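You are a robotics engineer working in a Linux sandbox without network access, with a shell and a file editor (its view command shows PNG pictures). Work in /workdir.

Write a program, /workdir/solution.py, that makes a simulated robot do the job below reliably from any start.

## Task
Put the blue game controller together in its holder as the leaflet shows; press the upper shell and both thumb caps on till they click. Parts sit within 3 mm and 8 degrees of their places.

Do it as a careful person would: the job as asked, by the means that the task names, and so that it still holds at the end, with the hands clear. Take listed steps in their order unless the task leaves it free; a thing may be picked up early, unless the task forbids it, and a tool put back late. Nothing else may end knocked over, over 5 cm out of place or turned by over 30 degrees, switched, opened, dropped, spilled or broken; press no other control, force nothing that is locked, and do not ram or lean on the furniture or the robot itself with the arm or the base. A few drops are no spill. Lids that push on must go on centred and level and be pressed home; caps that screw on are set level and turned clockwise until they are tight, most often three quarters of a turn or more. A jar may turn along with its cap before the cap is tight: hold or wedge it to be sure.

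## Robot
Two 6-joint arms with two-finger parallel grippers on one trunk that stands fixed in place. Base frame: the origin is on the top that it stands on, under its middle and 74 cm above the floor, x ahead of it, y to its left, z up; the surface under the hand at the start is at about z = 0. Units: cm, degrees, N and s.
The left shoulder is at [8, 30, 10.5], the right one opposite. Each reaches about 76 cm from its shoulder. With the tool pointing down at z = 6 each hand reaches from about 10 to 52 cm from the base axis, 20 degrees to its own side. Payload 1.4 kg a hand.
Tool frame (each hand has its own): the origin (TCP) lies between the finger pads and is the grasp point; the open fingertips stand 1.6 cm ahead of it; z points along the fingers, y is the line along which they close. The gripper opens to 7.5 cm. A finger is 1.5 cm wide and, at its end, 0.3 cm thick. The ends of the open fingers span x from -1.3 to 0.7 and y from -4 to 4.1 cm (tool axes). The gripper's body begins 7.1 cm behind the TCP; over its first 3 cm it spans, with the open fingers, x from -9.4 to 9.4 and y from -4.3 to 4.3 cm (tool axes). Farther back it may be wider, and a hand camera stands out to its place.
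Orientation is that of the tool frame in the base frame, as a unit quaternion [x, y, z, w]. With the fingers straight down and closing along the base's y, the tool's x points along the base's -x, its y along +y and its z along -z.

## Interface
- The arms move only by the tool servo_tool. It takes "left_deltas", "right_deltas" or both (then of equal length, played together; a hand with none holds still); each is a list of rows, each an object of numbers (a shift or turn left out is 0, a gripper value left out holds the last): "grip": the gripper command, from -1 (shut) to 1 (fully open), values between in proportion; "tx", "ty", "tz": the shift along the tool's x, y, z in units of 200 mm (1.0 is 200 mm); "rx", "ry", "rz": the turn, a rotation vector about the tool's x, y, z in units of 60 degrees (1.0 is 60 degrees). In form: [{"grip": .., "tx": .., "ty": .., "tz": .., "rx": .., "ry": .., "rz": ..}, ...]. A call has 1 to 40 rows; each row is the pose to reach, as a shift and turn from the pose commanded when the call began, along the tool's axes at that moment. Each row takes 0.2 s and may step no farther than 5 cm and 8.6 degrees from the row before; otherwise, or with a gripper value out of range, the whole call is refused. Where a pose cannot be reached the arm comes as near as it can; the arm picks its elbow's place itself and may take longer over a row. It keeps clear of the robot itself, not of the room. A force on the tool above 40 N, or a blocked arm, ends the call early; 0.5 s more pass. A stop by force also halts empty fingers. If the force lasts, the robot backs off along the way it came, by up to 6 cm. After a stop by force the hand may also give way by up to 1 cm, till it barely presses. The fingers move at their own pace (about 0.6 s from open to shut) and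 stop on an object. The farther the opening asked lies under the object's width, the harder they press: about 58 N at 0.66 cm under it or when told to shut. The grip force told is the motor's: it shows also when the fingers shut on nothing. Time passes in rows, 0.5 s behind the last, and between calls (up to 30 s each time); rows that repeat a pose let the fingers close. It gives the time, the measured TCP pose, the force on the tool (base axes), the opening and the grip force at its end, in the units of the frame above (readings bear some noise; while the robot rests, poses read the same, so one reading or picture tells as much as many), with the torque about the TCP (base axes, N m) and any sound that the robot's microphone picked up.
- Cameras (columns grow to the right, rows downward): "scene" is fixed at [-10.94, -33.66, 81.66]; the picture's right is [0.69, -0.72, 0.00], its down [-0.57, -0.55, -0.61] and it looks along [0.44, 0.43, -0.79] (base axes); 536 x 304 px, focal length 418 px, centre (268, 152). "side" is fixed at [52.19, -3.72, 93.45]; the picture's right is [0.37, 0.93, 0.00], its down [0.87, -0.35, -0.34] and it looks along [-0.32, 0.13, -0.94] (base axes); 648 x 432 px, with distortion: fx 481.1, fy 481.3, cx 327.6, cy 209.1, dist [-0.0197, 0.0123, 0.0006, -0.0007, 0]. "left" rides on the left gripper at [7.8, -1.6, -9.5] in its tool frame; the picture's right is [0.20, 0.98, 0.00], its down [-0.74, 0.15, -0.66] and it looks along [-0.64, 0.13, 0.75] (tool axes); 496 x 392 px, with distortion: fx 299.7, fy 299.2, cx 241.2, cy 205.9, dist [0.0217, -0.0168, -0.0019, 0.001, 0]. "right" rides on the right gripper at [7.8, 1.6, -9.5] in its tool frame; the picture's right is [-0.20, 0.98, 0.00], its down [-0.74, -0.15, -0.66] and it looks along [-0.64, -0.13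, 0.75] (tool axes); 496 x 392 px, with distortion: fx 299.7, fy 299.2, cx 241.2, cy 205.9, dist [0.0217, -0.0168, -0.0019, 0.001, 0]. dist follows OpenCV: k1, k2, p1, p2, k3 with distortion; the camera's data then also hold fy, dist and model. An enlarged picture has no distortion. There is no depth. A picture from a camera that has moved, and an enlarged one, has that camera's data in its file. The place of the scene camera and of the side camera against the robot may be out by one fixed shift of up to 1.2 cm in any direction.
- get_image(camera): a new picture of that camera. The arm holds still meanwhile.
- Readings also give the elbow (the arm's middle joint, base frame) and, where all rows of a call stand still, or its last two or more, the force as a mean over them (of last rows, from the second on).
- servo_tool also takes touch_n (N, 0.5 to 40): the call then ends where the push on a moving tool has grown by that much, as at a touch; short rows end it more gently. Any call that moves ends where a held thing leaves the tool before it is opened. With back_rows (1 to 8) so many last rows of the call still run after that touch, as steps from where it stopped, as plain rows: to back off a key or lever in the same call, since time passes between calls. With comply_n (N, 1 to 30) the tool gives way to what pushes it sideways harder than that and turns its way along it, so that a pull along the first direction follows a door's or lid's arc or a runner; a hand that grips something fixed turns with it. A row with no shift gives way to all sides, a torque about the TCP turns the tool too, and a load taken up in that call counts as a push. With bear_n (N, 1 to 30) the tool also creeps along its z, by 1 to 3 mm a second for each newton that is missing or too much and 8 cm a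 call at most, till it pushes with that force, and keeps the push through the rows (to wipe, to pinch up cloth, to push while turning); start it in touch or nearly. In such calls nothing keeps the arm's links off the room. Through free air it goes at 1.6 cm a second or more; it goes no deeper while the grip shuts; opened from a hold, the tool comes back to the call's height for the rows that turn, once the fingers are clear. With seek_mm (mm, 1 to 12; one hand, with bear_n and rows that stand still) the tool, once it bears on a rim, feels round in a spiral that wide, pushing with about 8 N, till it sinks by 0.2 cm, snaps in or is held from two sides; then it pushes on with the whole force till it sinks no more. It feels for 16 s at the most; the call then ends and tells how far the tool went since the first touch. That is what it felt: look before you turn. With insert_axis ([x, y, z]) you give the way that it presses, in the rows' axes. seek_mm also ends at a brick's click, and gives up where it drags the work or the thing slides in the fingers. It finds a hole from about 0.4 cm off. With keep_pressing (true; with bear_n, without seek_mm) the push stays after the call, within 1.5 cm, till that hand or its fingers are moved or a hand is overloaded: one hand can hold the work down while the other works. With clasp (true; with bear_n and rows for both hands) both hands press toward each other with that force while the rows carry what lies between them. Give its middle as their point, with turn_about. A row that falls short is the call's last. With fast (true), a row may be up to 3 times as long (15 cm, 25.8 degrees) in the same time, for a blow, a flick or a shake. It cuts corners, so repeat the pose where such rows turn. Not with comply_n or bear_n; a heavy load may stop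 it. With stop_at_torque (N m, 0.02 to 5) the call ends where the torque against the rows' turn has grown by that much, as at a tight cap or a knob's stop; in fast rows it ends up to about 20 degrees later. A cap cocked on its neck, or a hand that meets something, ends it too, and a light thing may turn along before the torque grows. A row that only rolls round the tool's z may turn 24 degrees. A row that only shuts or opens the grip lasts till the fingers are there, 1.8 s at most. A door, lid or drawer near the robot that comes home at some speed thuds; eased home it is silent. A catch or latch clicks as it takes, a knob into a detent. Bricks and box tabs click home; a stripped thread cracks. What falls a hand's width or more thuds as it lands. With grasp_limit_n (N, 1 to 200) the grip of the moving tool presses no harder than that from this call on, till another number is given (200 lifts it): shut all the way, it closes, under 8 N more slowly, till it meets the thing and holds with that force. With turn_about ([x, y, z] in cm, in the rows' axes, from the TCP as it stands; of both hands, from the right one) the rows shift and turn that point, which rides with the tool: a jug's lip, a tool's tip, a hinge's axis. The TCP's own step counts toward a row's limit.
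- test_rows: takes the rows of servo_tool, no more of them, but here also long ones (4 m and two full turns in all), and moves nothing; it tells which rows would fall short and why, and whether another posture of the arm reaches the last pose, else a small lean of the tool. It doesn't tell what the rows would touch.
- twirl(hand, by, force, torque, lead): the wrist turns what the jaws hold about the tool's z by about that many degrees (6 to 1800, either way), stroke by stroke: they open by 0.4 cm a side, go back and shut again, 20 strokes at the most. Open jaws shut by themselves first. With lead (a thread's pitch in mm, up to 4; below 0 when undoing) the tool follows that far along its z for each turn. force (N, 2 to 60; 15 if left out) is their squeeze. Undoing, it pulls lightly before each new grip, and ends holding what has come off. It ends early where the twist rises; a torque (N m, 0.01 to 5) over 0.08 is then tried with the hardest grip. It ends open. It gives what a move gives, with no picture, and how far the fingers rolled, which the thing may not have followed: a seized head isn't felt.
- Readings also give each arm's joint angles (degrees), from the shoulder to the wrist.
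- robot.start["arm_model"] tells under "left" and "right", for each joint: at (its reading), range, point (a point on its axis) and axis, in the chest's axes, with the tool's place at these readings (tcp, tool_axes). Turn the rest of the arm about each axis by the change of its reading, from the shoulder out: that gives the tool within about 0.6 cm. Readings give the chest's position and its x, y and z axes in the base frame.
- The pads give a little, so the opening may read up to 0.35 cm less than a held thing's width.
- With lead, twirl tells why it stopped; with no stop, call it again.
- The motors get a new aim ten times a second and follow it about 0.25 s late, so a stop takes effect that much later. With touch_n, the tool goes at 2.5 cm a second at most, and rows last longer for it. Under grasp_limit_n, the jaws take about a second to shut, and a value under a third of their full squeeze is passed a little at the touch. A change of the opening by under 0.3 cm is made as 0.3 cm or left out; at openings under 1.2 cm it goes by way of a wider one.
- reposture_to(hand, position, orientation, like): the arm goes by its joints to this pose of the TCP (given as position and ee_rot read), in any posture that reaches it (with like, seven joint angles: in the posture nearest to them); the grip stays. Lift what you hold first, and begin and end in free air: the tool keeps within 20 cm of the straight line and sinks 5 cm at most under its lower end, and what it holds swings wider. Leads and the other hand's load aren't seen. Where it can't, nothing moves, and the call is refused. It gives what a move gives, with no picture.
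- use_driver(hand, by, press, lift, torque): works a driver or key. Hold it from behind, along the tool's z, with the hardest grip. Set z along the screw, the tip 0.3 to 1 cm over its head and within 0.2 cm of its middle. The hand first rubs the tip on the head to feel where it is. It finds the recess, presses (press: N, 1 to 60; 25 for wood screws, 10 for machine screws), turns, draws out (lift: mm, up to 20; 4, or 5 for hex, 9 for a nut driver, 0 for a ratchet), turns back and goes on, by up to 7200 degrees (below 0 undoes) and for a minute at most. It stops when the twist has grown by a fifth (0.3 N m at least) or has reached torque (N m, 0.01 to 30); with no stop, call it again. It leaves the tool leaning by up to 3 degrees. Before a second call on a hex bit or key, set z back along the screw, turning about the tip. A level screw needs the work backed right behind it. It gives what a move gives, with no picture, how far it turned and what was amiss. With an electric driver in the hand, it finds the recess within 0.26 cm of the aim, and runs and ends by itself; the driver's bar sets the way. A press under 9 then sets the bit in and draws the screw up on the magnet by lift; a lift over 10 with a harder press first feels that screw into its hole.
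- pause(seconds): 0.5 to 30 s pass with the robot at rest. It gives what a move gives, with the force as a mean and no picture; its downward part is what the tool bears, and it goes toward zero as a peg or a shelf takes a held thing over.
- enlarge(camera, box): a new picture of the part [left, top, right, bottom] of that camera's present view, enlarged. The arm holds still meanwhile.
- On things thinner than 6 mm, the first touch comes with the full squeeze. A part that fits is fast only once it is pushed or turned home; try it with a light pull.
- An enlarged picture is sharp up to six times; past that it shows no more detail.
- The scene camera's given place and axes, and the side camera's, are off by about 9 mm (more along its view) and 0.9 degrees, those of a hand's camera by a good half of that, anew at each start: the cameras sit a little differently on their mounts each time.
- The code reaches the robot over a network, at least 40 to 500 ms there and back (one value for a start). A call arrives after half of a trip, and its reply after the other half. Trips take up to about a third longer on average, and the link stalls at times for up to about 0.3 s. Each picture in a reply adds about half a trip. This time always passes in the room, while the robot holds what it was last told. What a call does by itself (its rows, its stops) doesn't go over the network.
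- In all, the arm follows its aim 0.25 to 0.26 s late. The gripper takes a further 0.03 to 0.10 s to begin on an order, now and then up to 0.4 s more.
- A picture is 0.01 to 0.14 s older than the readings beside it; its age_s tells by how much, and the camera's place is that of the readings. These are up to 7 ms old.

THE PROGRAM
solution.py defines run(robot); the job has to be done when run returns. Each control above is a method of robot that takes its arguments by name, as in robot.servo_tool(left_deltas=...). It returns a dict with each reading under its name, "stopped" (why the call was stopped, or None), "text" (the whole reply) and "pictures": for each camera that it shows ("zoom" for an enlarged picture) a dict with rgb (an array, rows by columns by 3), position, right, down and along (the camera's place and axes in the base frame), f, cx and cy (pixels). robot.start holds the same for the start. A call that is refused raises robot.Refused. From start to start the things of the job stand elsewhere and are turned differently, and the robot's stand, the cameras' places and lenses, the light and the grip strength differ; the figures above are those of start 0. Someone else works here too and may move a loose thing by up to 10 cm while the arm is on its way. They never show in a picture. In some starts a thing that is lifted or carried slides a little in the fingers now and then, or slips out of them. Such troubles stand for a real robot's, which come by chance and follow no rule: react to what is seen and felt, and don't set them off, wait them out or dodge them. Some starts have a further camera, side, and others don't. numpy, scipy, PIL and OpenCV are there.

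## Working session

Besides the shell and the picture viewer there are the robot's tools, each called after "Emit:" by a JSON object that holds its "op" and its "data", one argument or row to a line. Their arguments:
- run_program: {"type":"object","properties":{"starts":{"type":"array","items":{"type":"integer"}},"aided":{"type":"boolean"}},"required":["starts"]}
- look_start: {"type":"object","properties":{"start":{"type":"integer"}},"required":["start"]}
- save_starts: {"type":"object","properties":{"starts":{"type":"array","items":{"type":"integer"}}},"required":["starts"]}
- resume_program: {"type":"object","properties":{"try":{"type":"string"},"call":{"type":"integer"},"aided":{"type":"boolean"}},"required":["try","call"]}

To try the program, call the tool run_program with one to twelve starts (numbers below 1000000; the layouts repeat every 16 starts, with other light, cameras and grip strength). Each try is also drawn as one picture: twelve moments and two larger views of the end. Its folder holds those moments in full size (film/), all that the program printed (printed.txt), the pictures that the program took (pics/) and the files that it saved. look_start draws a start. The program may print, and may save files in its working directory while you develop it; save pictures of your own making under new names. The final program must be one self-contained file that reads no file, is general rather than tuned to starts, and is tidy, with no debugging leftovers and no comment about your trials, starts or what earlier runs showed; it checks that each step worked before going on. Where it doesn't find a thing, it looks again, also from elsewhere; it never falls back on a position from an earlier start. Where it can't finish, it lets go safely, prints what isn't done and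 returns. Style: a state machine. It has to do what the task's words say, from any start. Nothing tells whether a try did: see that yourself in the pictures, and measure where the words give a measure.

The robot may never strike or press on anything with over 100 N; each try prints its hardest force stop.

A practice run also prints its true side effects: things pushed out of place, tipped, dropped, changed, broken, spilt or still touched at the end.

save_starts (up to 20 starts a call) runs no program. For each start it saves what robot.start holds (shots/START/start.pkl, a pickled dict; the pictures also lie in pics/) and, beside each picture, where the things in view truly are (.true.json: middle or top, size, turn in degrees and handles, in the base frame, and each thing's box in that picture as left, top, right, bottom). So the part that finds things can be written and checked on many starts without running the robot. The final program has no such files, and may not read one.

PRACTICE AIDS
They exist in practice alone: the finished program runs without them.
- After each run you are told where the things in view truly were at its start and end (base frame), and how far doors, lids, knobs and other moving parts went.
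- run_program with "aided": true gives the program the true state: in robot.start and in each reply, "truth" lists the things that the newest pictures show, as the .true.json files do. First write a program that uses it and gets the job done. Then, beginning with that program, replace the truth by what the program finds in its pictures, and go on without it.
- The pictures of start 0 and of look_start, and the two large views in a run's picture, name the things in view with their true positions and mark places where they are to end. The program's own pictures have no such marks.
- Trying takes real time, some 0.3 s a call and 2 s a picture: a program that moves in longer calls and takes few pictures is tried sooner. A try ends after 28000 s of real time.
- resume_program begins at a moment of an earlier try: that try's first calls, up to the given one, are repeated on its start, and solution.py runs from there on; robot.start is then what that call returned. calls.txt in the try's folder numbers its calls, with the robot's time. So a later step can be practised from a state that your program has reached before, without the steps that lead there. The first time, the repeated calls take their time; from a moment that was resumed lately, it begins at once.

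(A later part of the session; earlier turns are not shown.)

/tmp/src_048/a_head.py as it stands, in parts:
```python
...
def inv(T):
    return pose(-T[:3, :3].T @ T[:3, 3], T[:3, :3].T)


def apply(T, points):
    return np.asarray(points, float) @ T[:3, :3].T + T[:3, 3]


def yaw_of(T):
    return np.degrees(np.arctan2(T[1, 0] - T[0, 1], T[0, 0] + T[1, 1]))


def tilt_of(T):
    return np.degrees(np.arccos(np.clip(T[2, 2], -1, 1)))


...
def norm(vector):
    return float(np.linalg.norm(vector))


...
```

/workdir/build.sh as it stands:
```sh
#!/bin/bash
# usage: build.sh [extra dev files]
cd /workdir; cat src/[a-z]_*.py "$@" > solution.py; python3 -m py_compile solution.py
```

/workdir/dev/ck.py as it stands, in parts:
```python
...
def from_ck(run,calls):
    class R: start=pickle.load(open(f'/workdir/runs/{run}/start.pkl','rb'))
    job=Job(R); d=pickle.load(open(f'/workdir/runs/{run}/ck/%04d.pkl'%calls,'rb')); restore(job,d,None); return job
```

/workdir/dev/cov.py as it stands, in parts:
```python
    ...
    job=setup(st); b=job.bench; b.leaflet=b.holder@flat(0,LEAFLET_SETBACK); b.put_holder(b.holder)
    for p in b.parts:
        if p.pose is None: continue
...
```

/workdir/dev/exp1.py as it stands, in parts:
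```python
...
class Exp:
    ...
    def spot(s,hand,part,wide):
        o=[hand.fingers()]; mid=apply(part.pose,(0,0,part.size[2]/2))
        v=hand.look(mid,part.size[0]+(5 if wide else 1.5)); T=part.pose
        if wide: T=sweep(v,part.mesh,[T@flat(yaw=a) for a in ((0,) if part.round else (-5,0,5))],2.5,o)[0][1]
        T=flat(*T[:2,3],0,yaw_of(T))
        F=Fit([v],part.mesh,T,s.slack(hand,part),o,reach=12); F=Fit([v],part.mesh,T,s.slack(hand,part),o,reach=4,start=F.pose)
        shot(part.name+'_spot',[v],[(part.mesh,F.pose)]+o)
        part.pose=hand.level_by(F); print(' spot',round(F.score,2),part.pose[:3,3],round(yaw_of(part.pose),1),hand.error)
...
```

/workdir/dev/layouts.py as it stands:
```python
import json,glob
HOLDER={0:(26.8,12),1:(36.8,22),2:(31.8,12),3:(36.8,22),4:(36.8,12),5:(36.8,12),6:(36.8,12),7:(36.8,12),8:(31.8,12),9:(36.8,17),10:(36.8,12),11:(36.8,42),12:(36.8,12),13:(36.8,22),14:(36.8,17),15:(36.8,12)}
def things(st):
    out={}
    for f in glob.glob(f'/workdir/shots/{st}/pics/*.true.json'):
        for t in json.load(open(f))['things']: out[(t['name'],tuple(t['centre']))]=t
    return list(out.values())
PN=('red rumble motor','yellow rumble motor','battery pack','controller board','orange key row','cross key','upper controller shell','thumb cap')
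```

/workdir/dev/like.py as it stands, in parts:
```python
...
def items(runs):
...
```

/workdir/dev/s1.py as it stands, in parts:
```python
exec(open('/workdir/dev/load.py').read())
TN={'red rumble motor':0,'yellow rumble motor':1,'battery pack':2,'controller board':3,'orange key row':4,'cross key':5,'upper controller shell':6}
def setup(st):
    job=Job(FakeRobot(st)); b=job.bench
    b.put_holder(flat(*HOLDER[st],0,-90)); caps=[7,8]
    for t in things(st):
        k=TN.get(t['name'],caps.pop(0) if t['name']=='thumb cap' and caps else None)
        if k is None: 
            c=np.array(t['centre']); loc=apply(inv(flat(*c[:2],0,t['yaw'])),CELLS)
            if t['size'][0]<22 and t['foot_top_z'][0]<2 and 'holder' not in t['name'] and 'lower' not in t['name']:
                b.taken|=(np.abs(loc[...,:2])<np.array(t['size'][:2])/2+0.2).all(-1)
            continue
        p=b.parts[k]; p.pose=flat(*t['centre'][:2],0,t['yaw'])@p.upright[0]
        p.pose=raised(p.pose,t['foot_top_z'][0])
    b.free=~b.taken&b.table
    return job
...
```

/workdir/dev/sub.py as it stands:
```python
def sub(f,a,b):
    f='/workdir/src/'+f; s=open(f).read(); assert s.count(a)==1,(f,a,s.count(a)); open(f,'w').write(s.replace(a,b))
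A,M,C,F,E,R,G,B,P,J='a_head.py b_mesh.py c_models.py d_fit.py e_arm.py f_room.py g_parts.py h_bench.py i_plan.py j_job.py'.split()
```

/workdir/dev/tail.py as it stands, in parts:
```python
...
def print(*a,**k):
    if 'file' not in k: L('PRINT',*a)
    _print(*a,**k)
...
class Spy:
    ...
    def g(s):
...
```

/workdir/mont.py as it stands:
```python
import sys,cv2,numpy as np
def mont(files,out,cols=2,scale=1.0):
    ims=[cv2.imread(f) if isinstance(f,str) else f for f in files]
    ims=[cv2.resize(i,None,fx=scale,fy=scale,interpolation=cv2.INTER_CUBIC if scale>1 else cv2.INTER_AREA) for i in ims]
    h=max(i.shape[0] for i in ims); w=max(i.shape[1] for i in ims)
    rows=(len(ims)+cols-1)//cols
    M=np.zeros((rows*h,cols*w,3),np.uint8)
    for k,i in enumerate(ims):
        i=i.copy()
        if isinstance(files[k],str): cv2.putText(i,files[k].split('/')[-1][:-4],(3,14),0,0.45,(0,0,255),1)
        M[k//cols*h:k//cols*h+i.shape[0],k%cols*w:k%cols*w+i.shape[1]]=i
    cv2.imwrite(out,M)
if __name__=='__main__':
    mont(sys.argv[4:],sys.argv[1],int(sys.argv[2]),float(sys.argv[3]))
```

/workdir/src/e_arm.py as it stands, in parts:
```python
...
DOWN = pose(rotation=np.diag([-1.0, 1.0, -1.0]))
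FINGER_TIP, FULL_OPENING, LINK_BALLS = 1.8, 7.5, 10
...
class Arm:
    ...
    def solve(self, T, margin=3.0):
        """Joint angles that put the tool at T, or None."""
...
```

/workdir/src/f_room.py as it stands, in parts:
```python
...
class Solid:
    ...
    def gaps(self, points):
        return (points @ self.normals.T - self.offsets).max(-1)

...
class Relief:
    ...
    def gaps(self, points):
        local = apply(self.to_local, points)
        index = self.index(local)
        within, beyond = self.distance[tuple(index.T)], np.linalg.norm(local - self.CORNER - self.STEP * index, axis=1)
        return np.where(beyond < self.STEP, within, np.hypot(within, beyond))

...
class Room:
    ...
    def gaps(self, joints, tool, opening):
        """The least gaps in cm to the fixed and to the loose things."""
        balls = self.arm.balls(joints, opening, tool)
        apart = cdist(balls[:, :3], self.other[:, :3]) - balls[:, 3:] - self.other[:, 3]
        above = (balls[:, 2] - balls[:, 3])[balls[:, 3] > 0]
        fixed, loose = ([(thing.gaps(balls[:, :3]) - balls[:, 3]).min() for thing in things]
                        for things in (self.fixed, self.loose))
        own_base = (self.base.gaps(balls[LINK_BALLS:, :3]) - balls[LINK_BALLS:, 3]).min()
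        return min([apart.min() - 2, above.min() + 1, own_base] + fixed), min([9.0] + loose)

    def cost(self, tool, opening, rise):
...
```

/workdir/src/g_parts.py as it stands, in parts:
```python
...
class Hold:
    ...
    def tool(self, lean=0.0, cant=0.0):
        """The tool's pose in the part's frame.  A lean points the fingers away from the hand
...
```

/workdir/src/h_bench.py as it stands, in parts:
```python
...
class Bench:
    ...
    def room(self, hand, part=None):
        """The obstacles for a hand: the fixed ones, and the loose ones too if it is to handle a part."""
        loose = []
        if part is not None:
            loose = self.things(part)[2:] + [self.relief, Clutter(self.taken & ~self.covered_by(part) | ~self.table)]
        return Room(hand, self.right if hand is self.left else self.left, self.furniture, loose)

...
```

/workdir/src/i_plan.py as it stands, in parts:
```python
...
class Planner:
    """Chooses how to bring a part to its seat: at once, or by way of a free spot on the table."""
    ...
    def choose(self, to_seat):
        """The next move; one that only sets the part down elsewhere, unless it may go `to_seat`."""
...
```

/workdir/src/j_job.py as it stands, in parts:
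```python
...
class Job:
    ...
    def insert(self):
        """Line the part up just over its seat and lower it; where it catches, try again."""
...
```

```bash
cd /workdir; ./lg 051_start54 'sight_holder|come_down|locate .* score 0\.[0-3]' 175 | awk '/== insert board/ && !f {f=1} f' | head -95
```

```text
[553 448s] == insert board (t 0)
[557 454s] #37 fit_held board score 0.71 n 1219 at [38.43 12.5 3.06] yaw -89.2 tilt 0.0 moved [ 0. -0. -0.01 -0.04 -0.03 -0.03] 
[557 454s] #38 anchor_at_guides assembly score 0.74 n 1506 at [36.6 12.48 0.04] yaw -89.3 tilt 0.2 moved [ 0. -0.04 0.04 -0.21 0.13 -0.04] 
[557 454s] miss [-0. -0.01 0.92 0.23 -0.13 0.09] F [ 2.5 -1.1 1. ] grip [-0.01 0.05 0.01 -0.2 -0.17 0.06]
[560 459s] #39 fit_held board score 0.71 n 1228 at [38.46 12.54 3.01] yaw -89.1 tilt 0.1 moved [-0. 0. 0. 0.07 0.06 0.04] 
[560 460s] #40 anchor_at_guides assembly score 0.73 n 1460 at [36.65 12.61 -0.01] yaw -89.1 tilt 0.0 moved [ 0.05 0.09 -0.01 -0.02 0.03 0.17] 
[560 460s] miss [-0.03 -0.1 0.92 -0.01 0. -0.05] F [-0.4 0.3 -0.3] grip [-0.01 0.05 0.02 -0.26 -0.1 0.1 ]
[563 464s] #41 fit_held board score 0.71 n 1218 at [38.4 12.44 3.02] yaw -89.5 tilt 0.0 moved [ 0. -0. -0. -0.02 -0. -0.03] 
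[563 465s] #42 anchor_at_guides assembly score 0.74 n 1502 at [36.59 12.49 0.01] yaw -89.3 tilt 0.0 moved [-0.01 -0.03 0.01 0. -0.01 -0.08] 
[563 465s] miss [-0.02 -0.07 0.91 -0.03 0.01 -0.11] F [ 3.2 -1.8 0.5] grip [-0.01 0.05 0.02 -0.26 -0.12 0.07]
[567 471s] #43 fit_held board score 0.70 n 1229 at [38.51 12.49 2.06] yaw -89.3 tilt 0.4 moved [ 0. 0. 0. 0.07 -0.22 -0.05] 
[567 472s] #44 anchor_at_guides assembly score 0.74 n 1369 at [36.63 12.5 -0.05] yaw -89.2 tilt 0.1 moved [ 0.03 -0.02 -0.05 0.1 -0.05 0.06] 
[567 472s] miss [ 0.05 -0.04 0. 0.05 -0.27 -0.11] F [ 2.1 -1.4 3.8] grip [-0.01 0.06 0.02 -0.04 -0.05 0.02]
[567 472s] == release board (t 0)
[571 478s] == inspect board (t 726)
[574 481s] #45 anchor_at_guides assembly score 0.75 n 1490 at [36.58 12.59 0.06] yaw -89.2 tilt 0.1 moved [-0.02 0.07 0.06 -0.06 -0.03 0.02] 
[574 481s] #46 examine board score 0.76 n 672 at [38.48 12.49 2.09] yaw -89.2 tilt 0.2 moved [ 0.05 -0.05 -0.01 0.16 -0.04 0.03] 
[574 481s] reckoned off [ 0.05 -0.05 -0.01] shift [-0. -0. 0.01]
[574 481s] == next_part board (t 0)
[574 481s] == plan key row (t 0)
[574 482s] move left key row cost 5.4 (0, np.float64(5.02), [0.0, 0.0]) open 6.6 tool yaw 26 tilt 30 from [25.5 5.21 0.85] tilt 101 spot (array([20. , 0.39]), -2, 28) 
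[574 482s] == approach key row (t 0)
[577 488s] #47 locate key row score 0.79 n 253 at [25.62 5.07 1.38] yaw 115.1 tilt 102.7 moved [ 0.07 -0.08 0.53 -0.95 1.97 0.32] left
[578 490s] move left key row cost 3.4 (0, np.float64(5.02), [0.0, 0.0]) open 6.6 tool yaw 27 tilt 30 from [25.56 5.14 0.79] tilt 103 spot (array([20. , 0.42]), -2, 30) AT
[579 491s] == come_down key row (t 0)
[581 492s] #49 come_down key row score 0.76 n 473 at [25.54 5.17 0.67] yaw 115.3 tilt 101.2 moved [-0.02 0.03 -0.12 0.76 -1.33 0.06] 
[583 493s] #50 come_down key row score 0.71 n 476 at [25.53 5.29 0.72] yaw 114.8 tilt 99.0 moved [-0.01 0.12 -0.03 0.78 -2.08 -0.2 ] 
[585 495s] #51 come_down key row score 0.65 n 463 at [25.44 5.44 0.65] yaw 114.6 tilt 98.3 moved [-0.09 0.15 -0.06 0.3 -0.63 -0.17] 
[589 499s] == grasp key row (t 747)
[591 502s] #52 fit_held key row score 0.64 n 456 at [25.64 5.04 0.66] yaw 114.8 tilt 98.2 moved [ 0. 0.01 -0.04 1.07 0.38 0.29] 
[592 504s] == set_aside key row (t 751)
[596 510s] #53 fit_held key row score 0.68 n 476 at [20.11 6.25 6.53] yaw -1.9 tilt 29.4 moved [ 0.01 0. 0. -0.1 0.02 -0.23] 
[604 517s] == plan key row (t 768)
[604 517s] move left key row cost 0.2 (90, 4.39, [0.0, 0.0]) open 6.0 tool yaw -92 tilt 0 from [20.16 -0.06 0. ] tilt 0 spot None 
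[604 517s] == approach key row (t 768)
[607 519s] #54 locate key row score 0.81 n 257 at [20.14 0.67 -0.41] yaw -0.1 tilt 0.0 moved [ 0.04 -0.13 -0.41 -0. 0.01 -0.08] left
[608 520s] move left key row cost -2.3 (90, 4.39, [0.0, 0.0]) open 6.0 tool yaw -90 tilt 0 from [20.15 0.3 0. ] tilt 0 spot None AT
[609 520s] == come_down key row (t 0)
[611 522s] #56 come_down key row score 0.80 n 445 at [20.29 0.28 -0.05] yaw -179.9 tilt 0.0 moved [ 0.14 -0.02 -0.05 -0.02 0.03 0.18] 
[613 523s] #57 come_down key row score 0.78 n 460 at [20.28 0.29 -0.03] yaw -179.8 tilt 0.0 moved [-0.02 0. -0.03 -0.04 0.01 0.07] 
[615 524s] #58 come_down key row score 0.76 n 457 at [20.22 0.34 0.02] yaw -179.8 tilt 0.0 moved [-0.06 0.05 0.02 -0.03 0.04 0.02] 
[619 526s] == grasp key row (t 782)
[621 528s] #59 fit_held key row score 0.74 n 409 at [20.21 0.28 0.03] yaw 179.9 tilt 0.1 moved [ 0.02 -0.06 0.03 0.01 0.29 -0.37] 
[622 529s] == carry key row (t 787)
[626 533s] #60 fit_held key row score 0.68 n 344 at [39.78 12.52 6.19] yaw -89.4 tilt 0.2 moved [-0. 0. 0. 0.19 0.03 0.06] 
[626 534s] #61 anchor_at_guides assembly score 0.19 n 1084 at [36.27 12.95 -0.35] yaw -88.1 tilt 1.0 moved [-0.33 0.42 -0.35 -0.29 0.93 1.16] 
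[626 534s] #62 anchor_at_guides assembly score 0.20 n 1268 at [36.81 13.37 0.56] yaw -97.1 tilt 1.0 moved [-0.17 0.06 0.56 0.31 -0.94 -1.88] 
[626 535s] #63 anchor_at_guides assembly score 0.20 n 1256 at [37.19 13.14 -0.32] yaw -97.3 tilt 2.9 moved [ 0.14 -0.34 -0.32 -1.88 -2.16 -2.04] 
[626 535s] PRINT key row: the holder doesn't show as it should
[626 535s] == recover key row (t 0)
[634 542s] == set_aside key row (t 799)
[638 547s] #65 fit_held key row score 0.70 n 401 at [24.89 5.01 6.21] yaw 179.9 tilt 0.4 moved [-0. 0.01 0.01 -0.19 0.15 -0.05] 
[645 553s] == plan key row (t 813)
[645 553s] == review key row (t 813)
[650 557s] #66 anchor_at_guides assembly score 0.78 n 492 at [36.83 12.47 -0. ] yaw -88.7 tilt 0.2 moved [ 0.23 -0.05 -0. 0.16 -0.01 0.51] 
[650 558s] #67 examine lower shell score 0.53 n 1245 at [36.54 12.59 0.61] yaw -89.2 tilt 0.4 moved [-0.06 0.07 0.01 -0.08 0.36 0.04] 
[650 558s] reckoned off [-0.05 0.07 0.01] shift [ 0. 0. -0.]
[655 562s] #68 anchor_at_guides assembly score 0.75 n 1509 at [36.48 12.51 0. ] yaw -89.3 tilt 0.1 moved [-0.11 -0.01 0. -0.02 0.09 -0.06] 
[655 562s] #69 examine board score 0.21 n 677 at [38.7 12.48 2.42] yaw -89.2 tilt 0.6 moved [ 0.27 -0.06 0.32 -0.41 -0.45 0.09] 
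[655 562s] reckoned off [ 0.24 -0.06 0.36] shift [-0.02 -0. 0.03]
[655 562s] PRINT board: it has been knocked out of its place
[655 562s] == recover board (t 0)
[661 566s] == plan board (t 0)
[661 566s] == search board (t 0)
[663 568s] #70 sight_holder assembly score 0.60 n 1444 at [36.61 12.5 -0. ] yaw -89.4 tilt 0.5 moved [ 0.01 -0.02 -0. -0.5 -0.02 -0.12] 
[666 572s] #73 sight_holder assembly score 0.61 n 1153 at [36.56 12.52 0.02] yaw -89.5 tilt 0.2 moved [-0.04 -0. 0.02 -0.04 -0.16 -0.28] 
[667 577s] #74 locate board score 0.24 n 478 at [40.77 15.29 1.52] yaw -91.4 tilt 1.9 moved [-0.38 -0.06 0.62 -1.49 1.27 -1.49] left
[668 584s] #75 locate board score 0.21 n 505 at [36.98 9.81 0.94] yaw 53.1 tilt 0.1 moved [ 0.06 0.13 0.04 -0.08 -0.01 0.61] left
[669 590s] #76 locate board score 0.21 n 579 at [35.52 17.46 4.78] yaw 0.2 tilt 25.4 moved [ 0.17 0.06 -0.33 -7.67 -0.73 0.67] left
[670 596s] #77 locate board score 0.27 n 300 at [33.13 6.64 2.06] yaw 17.5 tilt 11.3 moved [ 0.14 -0.16 -1.11 8.34 -6.05 3.5 ] left
[673 601s] #78 sight_holder assembly score 0.58 n 983 at [36.85 12.58 -0.16] yaw -89.2 tilt 0.6 moved [ 0.1 -0.15 -0.16 0.33 -0.45 0.1 ] 
[674 606s] #79 locate board score 0.81 n 453 at [39.71 12.96 2.45] yaw -109.6 tilt 5.0 moved [-0.71 0.41 1.53 5.1 0.47 2.98] left
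[674 606s] == plan board (t 0)
[674 606s] move left board cost 0.8 (90, 2.4, [0.0, -0.8]) open 4.0 tool yaw -20 tilt 14 from [39.71 12.96 2.45] tilt 5 spot (array([35. , 32.5]), -120, 0) 
[674 606s] == approach board (t 0)
[677 611s] #80 sight_holder assembly score 0.60 n 1411 at [36.73 12.75 -0.16] yaw -89.3 tilt 0.7 moved [ 0.09 -0.03 -0.16 0.72 0.2 -0.09] 
[678 616s] #81 locate board score 0.75 n 571 at [39.73 12.94 2.45] yaw -109.6 tilt 5.1 moved [-0.07 0.02 -0. 10.06 12.85 4.67] left
[679 618s] move left board cost -1.7 (90, 2.4, [0.0, -0.8]) open 4.0 tool yaw -20 tilt 14 from [39.73 12.94 2.45] tilt 5 spot (array([35. , 32.5]), -120, 0) AT
[680 619s] == come_down board (t 0)
[682 620s] #83 come_down board score 0.78 n 788 at [39.74 12.92 2.41] yaw -109.6 tilt 5.0 moved [ 0. -0.02 -0.04 -0.06 0.1 0.06] 
[684 622s] #84 come_down board score 0.78 n 783 at [39.7 12.83 2.42] yaw -109.8 tilt 5.0 moved [-0.03 -0.09 0.01 -0.07 0.08 -0.21] 
[686 624s] #85 come_down board score 0.73 n 669 at [39.72 12.86 2.42] yaw -109.8 tilt 4.8 moved [ 0.02 0.04 0. -0.17 -0.04 0.01] 
[688 625s] == grasp board (t 881)
[690 627s] #86 fit_held board score 0.67 n 650 at [39.7 12.83 2.49] yaw -110.1 tilt 4.5 moved [-0. 0. 0.07 -1.18 -2.83 -0.47] 
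[691 629s] == set_aside board (t 885)
[695 633s] #88 fit_held board score 0.72 n 649 at [33.86 33.08 5.51] yaw -120.1 tilt 0.3 moved [0. 0. 0. 0.08 0.08 0.04] 
[702 642s] == plan board (t 898)
[702 642s] == review board (t 898)
[707 645s] #89 anchor_at_guides assembly score 0.88 n 468 at [36.39 12.24 0.27] yaw -88.9 tilt 0.5 moved [-0.21 -0.28 0.27 -0.37 0.28 0.38] 
[707 646s] #90 examine lower shell score 0.72 n 1194 at [36.55 12.59 0.61] yaw -89.2 tilt 0.1 moved [-0.05 0.07 0.01 -0.03 0.1 0.04] 
[707 646s] reckoned off [-0.04 0.07 0.01] shift [ 0. 0. -0.]
[712 650s] #91 anchor_at_guides assembly score 0.71 n 1967 at [36.55 12.56 0.03] yaw -89.2 tilt 0.2 moved [-0.04 0.04 0.03 -0.09 -0.17 0.06] 
[712 650s] #92 examine battery score 0.80 n 415 at [38.48 12.5 0.96] yaw -89.4 tilt 0.3 moved [ 0.08 -0.04 0.06 -0.29 0.17 -0.19] 
[712 650s] reckoned off [ 0.06 -0.04 0.1 ] shift [-0.02 -0.01 0.04]
[717 654s] #93 anchor_at_guides assembly score 0.67 n 1417 at [36.56 12.58 -0.02] yaw -89.7 tilt 0.3 moved [-0.03 0.06 -0.02 -0.21 0.25 -0.42] 
```

```bash
cd /workdir && ls runs/051_start54/film; grep -n "" runs/051_start54/calls.txt | sed -n '566,630p' | cut -c1-110 | grep -v -E "get_image|enlarge" | head -60; ./lgc 051_start54 464 560 150 | grep -E "==|PRINT|SAYS|move " | head -50
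```

```text
00_0s.png
01_51s.png
02_96s.png
03_159s.png
04_247s.png
05_382s.png
06_527s.png
07_689s.png
08_826s.png
09_1019s.png
10_1190s.png
11_1397s.png
568:568 722.4 s servo_tool
569:569 723.5 s servo_tool
570:570 724.8 s servo_tool
571:571 725.8 s servo_tool
572:572 727.0 s servo_tool
575:575 731.8 s servo_tool
576:576 732.9 s servo_tool
579:579 737.5 s test_rows
580:580 738.5 s servo_tool
582:582 740.3 s servo_tool
584:584 742.2 s servo_tool
586:586 743.8 s servo_tool
587:587 744.8 s servo_tool
588:588 745.8 s servo_tool
589:589 746.9 s servo_tool
590:590 748.7 s servo_tool
592:592 751.0 s servo_tool
593:593 755.5 s servo_tool
594:594 756.5 s servo_tool
597:597 758.9 s servo_tool
598:598 759.9 s servo_tool
599:599 760.9 s servo_tool
600:600 761.9 s servo_tool
601:601 763.7 s servo_tool
602:602 764.9 s servo_tool
603:603 766.4 s servo_tool
604:604 767.5 s servo_tool
605:605 769.6 s servo_tool
606:606 770.6 s servo_tool
609:609 772.7 s test_rows
610:610 773.9 s servo_tool
612:612 775.9 s servo_tool
614:614 777.7 s servo_tool
616:616 779.2 s servo_tool
617:617 780.2 s servo_tool
618:618 781.2 s servo_tool
619:619 782.3 s servo_tool
620:620 784.5 s servo_tool
622:622 786.9 s servo_tool
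623:623 790.3 s servo_tool
624:624 791.3 s servo_tool
[464 343s] == review key row (t 0)
[474 353s] PRINT board: it has been knocked out of its place
[474 353s] == recover board (t 0)
[480 357s] == plan board (t 0)
[480 357s] == search board (t 0)
[487 374s] == plan board (t 0)
[487 375s] move left board cost 0.5 (90, 2.4, [0.0, -0.8]) open 4.0 tool yaw 10 tilt 3 from [37.93 12.15 2.3 ] tilt 3 spot (array([35. , 32.5]), -120,
[487 375s] == approach board (t 0)
[492 388s] move left board cost -0.9 (90, 2.4, [0.0, -0.8]) open 4.0 tool yaw 11 tilt 4 from [37.92 12.15 2.31] tilt 4 spot (array([35. , 32.5]), -120
[493 388s] == come_down board (t 0)
[500 394s] == grasp board (t 645)
[503 398s] == set_aside board (t 649)
[504 400s] SAYS ['stopped in row 7 (left hand): the held thing left the tool; the commanded pose is now the measured one']
[504 400s] PRINT board: stopped in row 7 (left hand): the held thing left the tool; the commanded pose is now the measured one
[504 400s] == recover board (t 652)
[511 404s] PRINT board: slipped out of the fingers
[511 404s] == plan board (t 655)
[511 404s] == search board (t 655)
[514 408s] == plan board (t 0)
[514 408s] == review board (t 0)
[534 425s] == next_part board (t 0)
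[534 425s] == plan board (t 0)
[534 425s] move left board cost 0.1 (90, 2.4, [0.0, -0.8]) open 4.0 tool yaw -7 tilt 8 from [37.2 25.59 0.86] tilt 8 spot None 
[534 425s] == approach board (t 0)
[538 433s] move left board cost -2.4 (90, 2.4, [0.0, -0.8]) open 4.0 tool yaw -7 tilt 8 from [36.99 25.4 0.91] tilt 8 spot None AT
[539 434s] == come_down board (t 0)
[546 439s] == grasp board (t 697)
[549 443s] == carry board (t 701)
[553 448s] == insert board (t 0)
```

```bash
cd /workdir && python3 - <<'E'
import glob,json,cv2,numpy as np,re
fs=sorted(glob.glob('runs/051_start54/pics/*_left.png'))
lines=open('runs/051_start54/calls.txt').read().splitlines()
print(len(fs),fs[:3]); print(open(fs[3].replace('.png','.json')).read()[:600])
k=0; m={}
for l in lines[464:]:
    if 'get_image' in l or 'enlarge' in l: k+=1; m[int(l.split()[0])]=k
print({c:v for c,v in m.items() if 572<c<628})
E
ls runs/051_start54/pics | grep png | sed -n '48,80p' | tr '\n' ' '
```

```text
95 ['runs/051_start54/pics/1004_left.png', 'runs/051_start54/pics/1010_left.png', 'runs/051_start54/pics/1028_left.png']
{"position": [22.72, 4.2, 17.95], "right": [0.7796, 0.6256, -0.0303], "down": [0.5027, -0.5961, 0.6261], "along": [0.3736, -0.5034, -0.7792], "f": 299.7, "cx": 241.2, "cy": 205.9, "fy": 299.2, "dist": [0.0217, -0.0168, -0.0019, 0.001, 0], "model": "radial", "age_s": 0.019}
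{573: 54, 574: 55, 577: 56, 578: 57, 581: 58, 583: 59, 585: 60, 591: 61, 595: 62, 596: 63, 607: 64, 608: 65, 611: 66, 613: 67, 615: 68, 621: 69, 625: 70, 626: 71, 627: 72}
1141_zoom.png 1155_left.png 1156_zoom.png 1161_left.png 1162_zoom.png 511_zoom.png 515_left.png 516_zoom.png 520_left.png 521_zoom.png 522_scene.png 523_side.png 524_left.png 525_zoom.png 526_zoom.png 527_zoom.png 529_left.png 532_left.png 533_zoom.png 534_zoom.png 537_left.png 538_zoom.png 539_left.png 542_zoom.png 545_zoom.png 547_zoom.png 550_zoom.png 553_scene.png 554_side.png 555_left.png 556_zoom.png 557_zoom.png 558_zoom.png 
```

```bash
cd /workdir && ls runs/051_start54/pics | grep png | sort -n | awk -F_ '$1>620 && $1<690' | tr '\n' ' '; python3 mont.py /tmp/m.png 4 0.65 $(ls runs/051_start54/pics | grep left.png | sort -n | awk -F_ '$1>620 && $1<690 {print "runs/051_start54/pics/"$0}')
```

```text
623_left.png 624_zoom.png 627_zoom.png 628_left.png 631_zoom.png 633_zoom.png 635_zoom.png 641_zoom.png 645_left.png 646_zoom.png 658_zoom.png 659_left.png 662_zoom.png 664_zoom.png 666_zoom.png 672_zoom.png 676_left.png 677_zoom.png 678_scene.png 679_side.png 680_left.png 681_zoom.png 682_zoom.png 683_zoom.png 688_left.png 689_zoom.png 
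```

View /tmp/m.png

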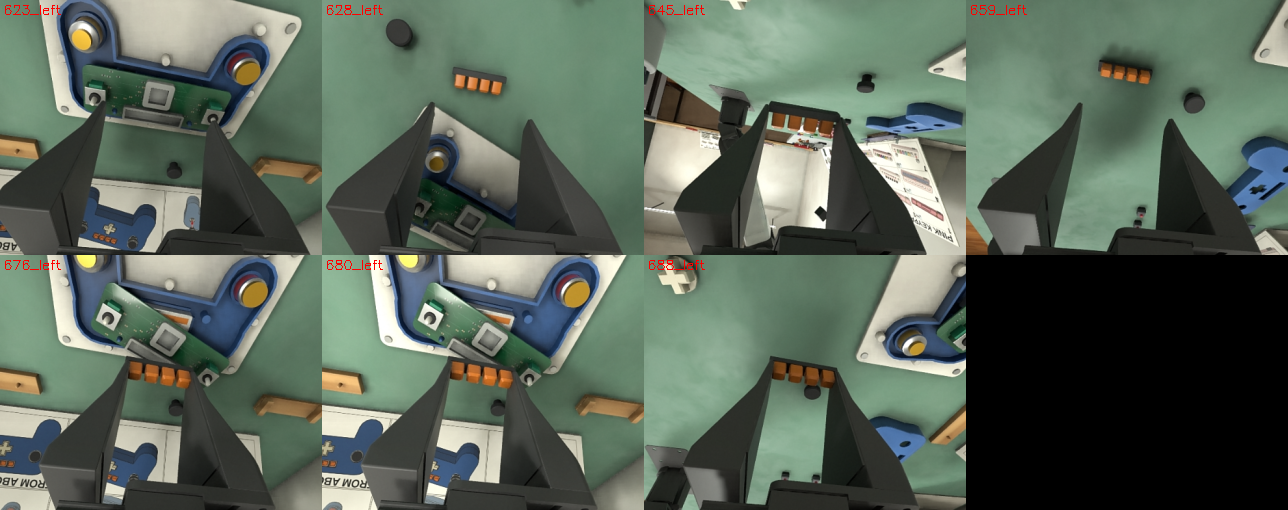

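```bash
cd /workdir && cat dev/ck.py; ls runs/051_start54/ck | tr '\n' ' ' | cut -c1-400; cat > /tmp/t.py <<'E'
exec(open('/workdir/dev/ck.py').read())
job=from_ck('051_start54',579); b=job.bench; m=job.move
T=m.source@m.grasp; room=b.room(m.hand,m.part); q=m.hand.arm.solve(T)
balls=m.hand.arm.balls(q,m.opening,T); g=b.relief.gaps(balls[:,:3])-balls[:,3]
for k in np.argsort(g)[:6]: print(g[k].round(2),balls[k].round(1),apply(inv(T),balls[k,:3]).round(1))
print(room.gaps(q,T,m.opening), b.holder[:3,3])
E
python3 /tmp/t.py
```

```text
exec(open('/workdir/dev/load.py').read())
_src=open('/workdir/dev/tail.py').read()
exec(_src[_src.index('def restore'):_src.index('def wrap_state')])
class D: calls=0
def from_ck(run,calls):
    class R: start=pickle.load(open(f'/workdir/runs/{run}/start.pkl','rb'))
    job=Job(R); d=pickle.load(open(f'/workdir/runs/{run}/ck/%04d.pkl'%calls,'rb')); restore(job,d,None); return job
0464.pkl 0474.pkl 0480.pkl 0487.pkl 0493.pkl 0500.pkl 0503.pkl 0504.pkl 0511.pkl 0514.pkl 0534.pkl 0539.pkl 0546.pkl 0549.pkl 0553.pkl 0567.pkl 0571.pkl 0574.pkl 0579.pkl 0589.pkl 0592.pkl 0604.pkl 0609.pkl 0619.pkl 0622.pkl 0626.pkl 0634.pkl 0645.pkl 0655.pkl 0661.pkl 0674.pkl 0680.pkl 0688.pkl 0691.pkl 0702.pkl 0722.pkl 0727.pkl 0737.pkl 0740.pkl 0744.pkl 0761.pkl 0765.pkl 0768.pkl 0773.pkl 0780
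0.4 [39.2  7.2  3.5  0. ] [-9.4 -4.3 -7.1]
0.4 [30.8  3.2  1.   0. ] [-2.5 -4.1 -0.3]
0.4 [33.7  4.   1.8  0. ] [-4.7 -4.7 -2.5]
0.8 [36.4 12.8  3.5  0. ] [-9.4  2.  -7.1]
0.8 [32.1  3.6  1.4  0. ] [-3.5 -4.3 -1.3]
0.89 [37.3 11.   3.5  0. ] [-9.4 -0.  -7.1]
(np.float64(9.864667011509269), np.float64(0.4)) [36.6  12.52  0.  ]
```

```bash
cd /workdir; cat dev/cov.py; head -12 dev/load.py; nproc; sed -i "s/TN={'red rumble motor':0,'yellow rumble motor':1,'battery pack':2,'controller board':3,'orange key row':4,'cross key':5,'upper controller shell':6}/TN={'red rumble motor':1,'yellow rumble motor':2,'battery pack':3,'controller board':4,'orange key row':5,'cross key':6,'upper controller shell':7}/; s/caps=\[7,8\]/caps=[8,9]/; s/for p in b.parts:/for p in b.parts[1:]:/" dev/s1.py; time (seq 0 15 | xargs -P 4 -I{} sh -c 'OMP_NUM_THREADS=1 python3 dev/s1.py {} > /tmp/s1_old_{}.txt 2>&1'); cat /tmp/s1_old_*.txt | wc -l
```

```text
import sys; args=sys.argv[1:]; sys.argv=sys.argv[:1]
exec(open('/workdir/dev/s1.py').read())
rng=np.random.default_rng(1); n=bad=hard=0
for st in map(int,args):
    job=setup(st); b=job.bench; b.leaflet=b.holder@flat(0,LEAFLET_SETBACK); b.put_holder(b.holder)
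    for p in b.parts:
        if p.pose is None: continue
        T0=p.pose; er=b.elbow_room(p,~b.taken,True)
        for k in range(10):
            a=rng.uniform(0,360); d=rng.uniform(5,10); T=flat(*(T0[:2,3]+d*turn((0,0,a))[:2,0]),0,yaw_of(T0)+rng.uniform(-20,20))
            pts=apply(T,p.outline)
            if at_cells(er,pts).min()<0.6 or min(np.linalg.norm(pts[:,:2]-h.arm.base,axis=1).min() for h in (b.left,b.right))<6: continue
            p.pose=T; pl=Planner(b,p); c=min([m.cost for m in pl.liftings(T)],default=np.inf); n+=1; r=None
            if c>10 and p.broad: r=min([m.cost for m in pl.rakings()],default=np.inf)
            if min(c,r or np.inf)>40: bad+=1; print(st,p.name,T[:2,3],'from',T0[:2,3],'rel holder',apply(inv(b.holder),T[:3,3])[:2],'lift %.0f'%c,'rake',r and round(r,0),flush=True)
        p.pose=None; b.set_built(p,True)
print(n,bad)
import pickle,sys,time,json,os,glob
sys.path.insert(0,'/workdir'); sys.path.insert(0,'/workdir/dev')
for f in sorted(glob.glob('/workdir/src/[a-z]_*.py')): exec(compile(open(f).read(),f,'exec'))
from layouts import *
np.set_printoptions(precision=2,suppress=True,linewidth=200)
class FakeRobot:
    Refused=KeyError
    def __init__(s,st): s.start=pickle.load(open(f'/workdir/shots/{st}/start.pkl','rb'))
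    def get_image(s,camera): return dict(s.start,text='')
    def enlarge(s,camera,box):
        v=View(s.start['pictures'][camera]); k=v.width/(box[2]-box[0])
        M=np.float32([[k,0,-k*box[0]+(k-1)/2],[0,k,-k*box[1]+(k-1)/2]])
2
54
real	0m39.070s
user	1m14.831s
sys	0m1.451s
```

```bash
cd /workdir && cat > /tmp/ed.py <<'E'
import sys; sys.path.insert(0,'/workdir/dev')
from sub import *
sub(R,'''        """The least gaps in cm to the fixed and to the loose things."""
        balls = self.arm.balls(joints, opening, tool)
        apart = cdist(balls[:, :3], self.other[:, :3]) - balls[:, 3:] - self.other[:, 3]
        above = (balls[:, 2] - balls[:, 3])[balls[:, 3] > 0]
        fixed, loose = ([(thing.gaps(balls[:, :3]) - balls[:, 3]).min() for thing in things]
                        for things in (self.fixed, self.loose))
        own_base = (self.base.gaps(balls[LINK_BALLS:, :3]) - balls[LINK_BALLS:, 3]).min()
        return min([apart.min() - 2, above.min() + 1, own_base] + fixed), min([9.0] + loose)
''','''        """The least gaps in cm to the fixed and to the loose things.  The gripper's body is given
        more room from the loose ones than the fingertips, as the hand's tilt is unsure."""
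        balls = self.arm.balls(joints, opening, tool)
        centres, radii = balls[:, :3], balls[:, 3]
        apart = cdist(centres, self.other[:, :3]) - radii[:, None] - self.other[:, 3]
        above = (centres[:, 2] - radii)[radii > 0]
        own_base = (self.base.gaps(centres) - radii)[LINK_BALLS:]
        fixed = [(thing.gaps(centres) - radii).min() for thing in self.fixed]
        sway = np.clip(0.15 * (np.linalg.norm(centres - tool[:3, 3], axis=1) - 5), 0, 1.1)
        loose = [(thing.gaps(centres) - np.maximum(radii, sway)).min() for thing in self.loose]
        return min(apart.min() - 2, above.min() + 1, own_base.min(), *fixed), min([9.0] + loose)
''')
E
python3 /tmp/ed.py; cat >> /tmp/t.py <<'E'
job=from_ck('051_start54',574); b=job.bench; p=b.parts[5]; m=Planner(b,p).choose(True); t=m.source@m.grasp
print(p.name,m.hand.name,m.cost,m.hold.width,yaw_of(t@inv(DOWN)),180-tilt_of(t),m.spot[:2,3],tilt_of(m.spot))
E
python3 /tmp/t.py | tail -2;  seq 0 15 | xargs -P 2 -I{} sh -c 'OMP_NUM_THREADS=1 python3 dev/s1.py {} > /tmp/s1_new_{}.txt 2>&1'; diff <(cat /tmp/s1_old_*.txt | sed 's/ [0-9.]*s on it/ on it/') <(cat /tmp/s1_new_*.txt| sed 's/ [0-9.]*s on it/ on it/') | cut -c1-200
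```

```text
(np.float64(9.864667011509269), np.float64(-0.7000000000000001)) [36.6  12.52  0.  ]
key row left 9.018967952178464 1.823612955479721 -63.657737000270224 1.478779324770585e-06 [19.3   0.46] 100.5508351151281
43c43
< 7 left battery cost 4.3 (180, 3.02, [0.0, 0.0]) open 4.6 tool yaw -94 tilt 30 from [30.4 39.7  0. ] spot (array([35. , 27.5]), 90)  on it: None
---
> 7 left battery cost 5.0 (180, 3.02, [0.0, 0.0]) open 4.6 tool yaw 86 tilt 36 from [30.4 39.7  0. ] spot (array([35. , 27.5]), 180)  on it: None
45c45
< 7 left cross key cost 5.0 (90, 2.2, [0.0, 0.0]) open 3.8 tool yaw -3 tilt 30 from [13.1 24.4  0. ] spot (array([25., 10.]), -30)  on it: None
---
> 7 left cross key cost 5.0 (90, 2.2, [0.0, 0.0]) open 3.8 tool yaw -3 tilt 30 from [13.1 24.4  0. ] spot (array([25. , 12.5]), 150)  on it: None
53c53
< 9 left key row cost 3.2 (0, 0.84, [0.0, 0.0]) open 2.4 tool yaw 11 tilt 30 from [11.5  5.1  0. ] spot (array([22.5,  5. ]), 30)  on it: None
---
> 9 left key row cost 3.6 (0, 0.84, [-1.2, 0.0]) open 2.4 tool yaw 11 tilt 30 from [11.5  5.1  0. ] spot (array([22.5,  5. ]), 30)  on it: None
```

```bash
cd /workdir && ./build.sh dev/tail.py; du -sh runs; df -h /workdir | tail -1
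```

```text
23G	runs
/dev/vda        252G   25G   57G  30% /
```

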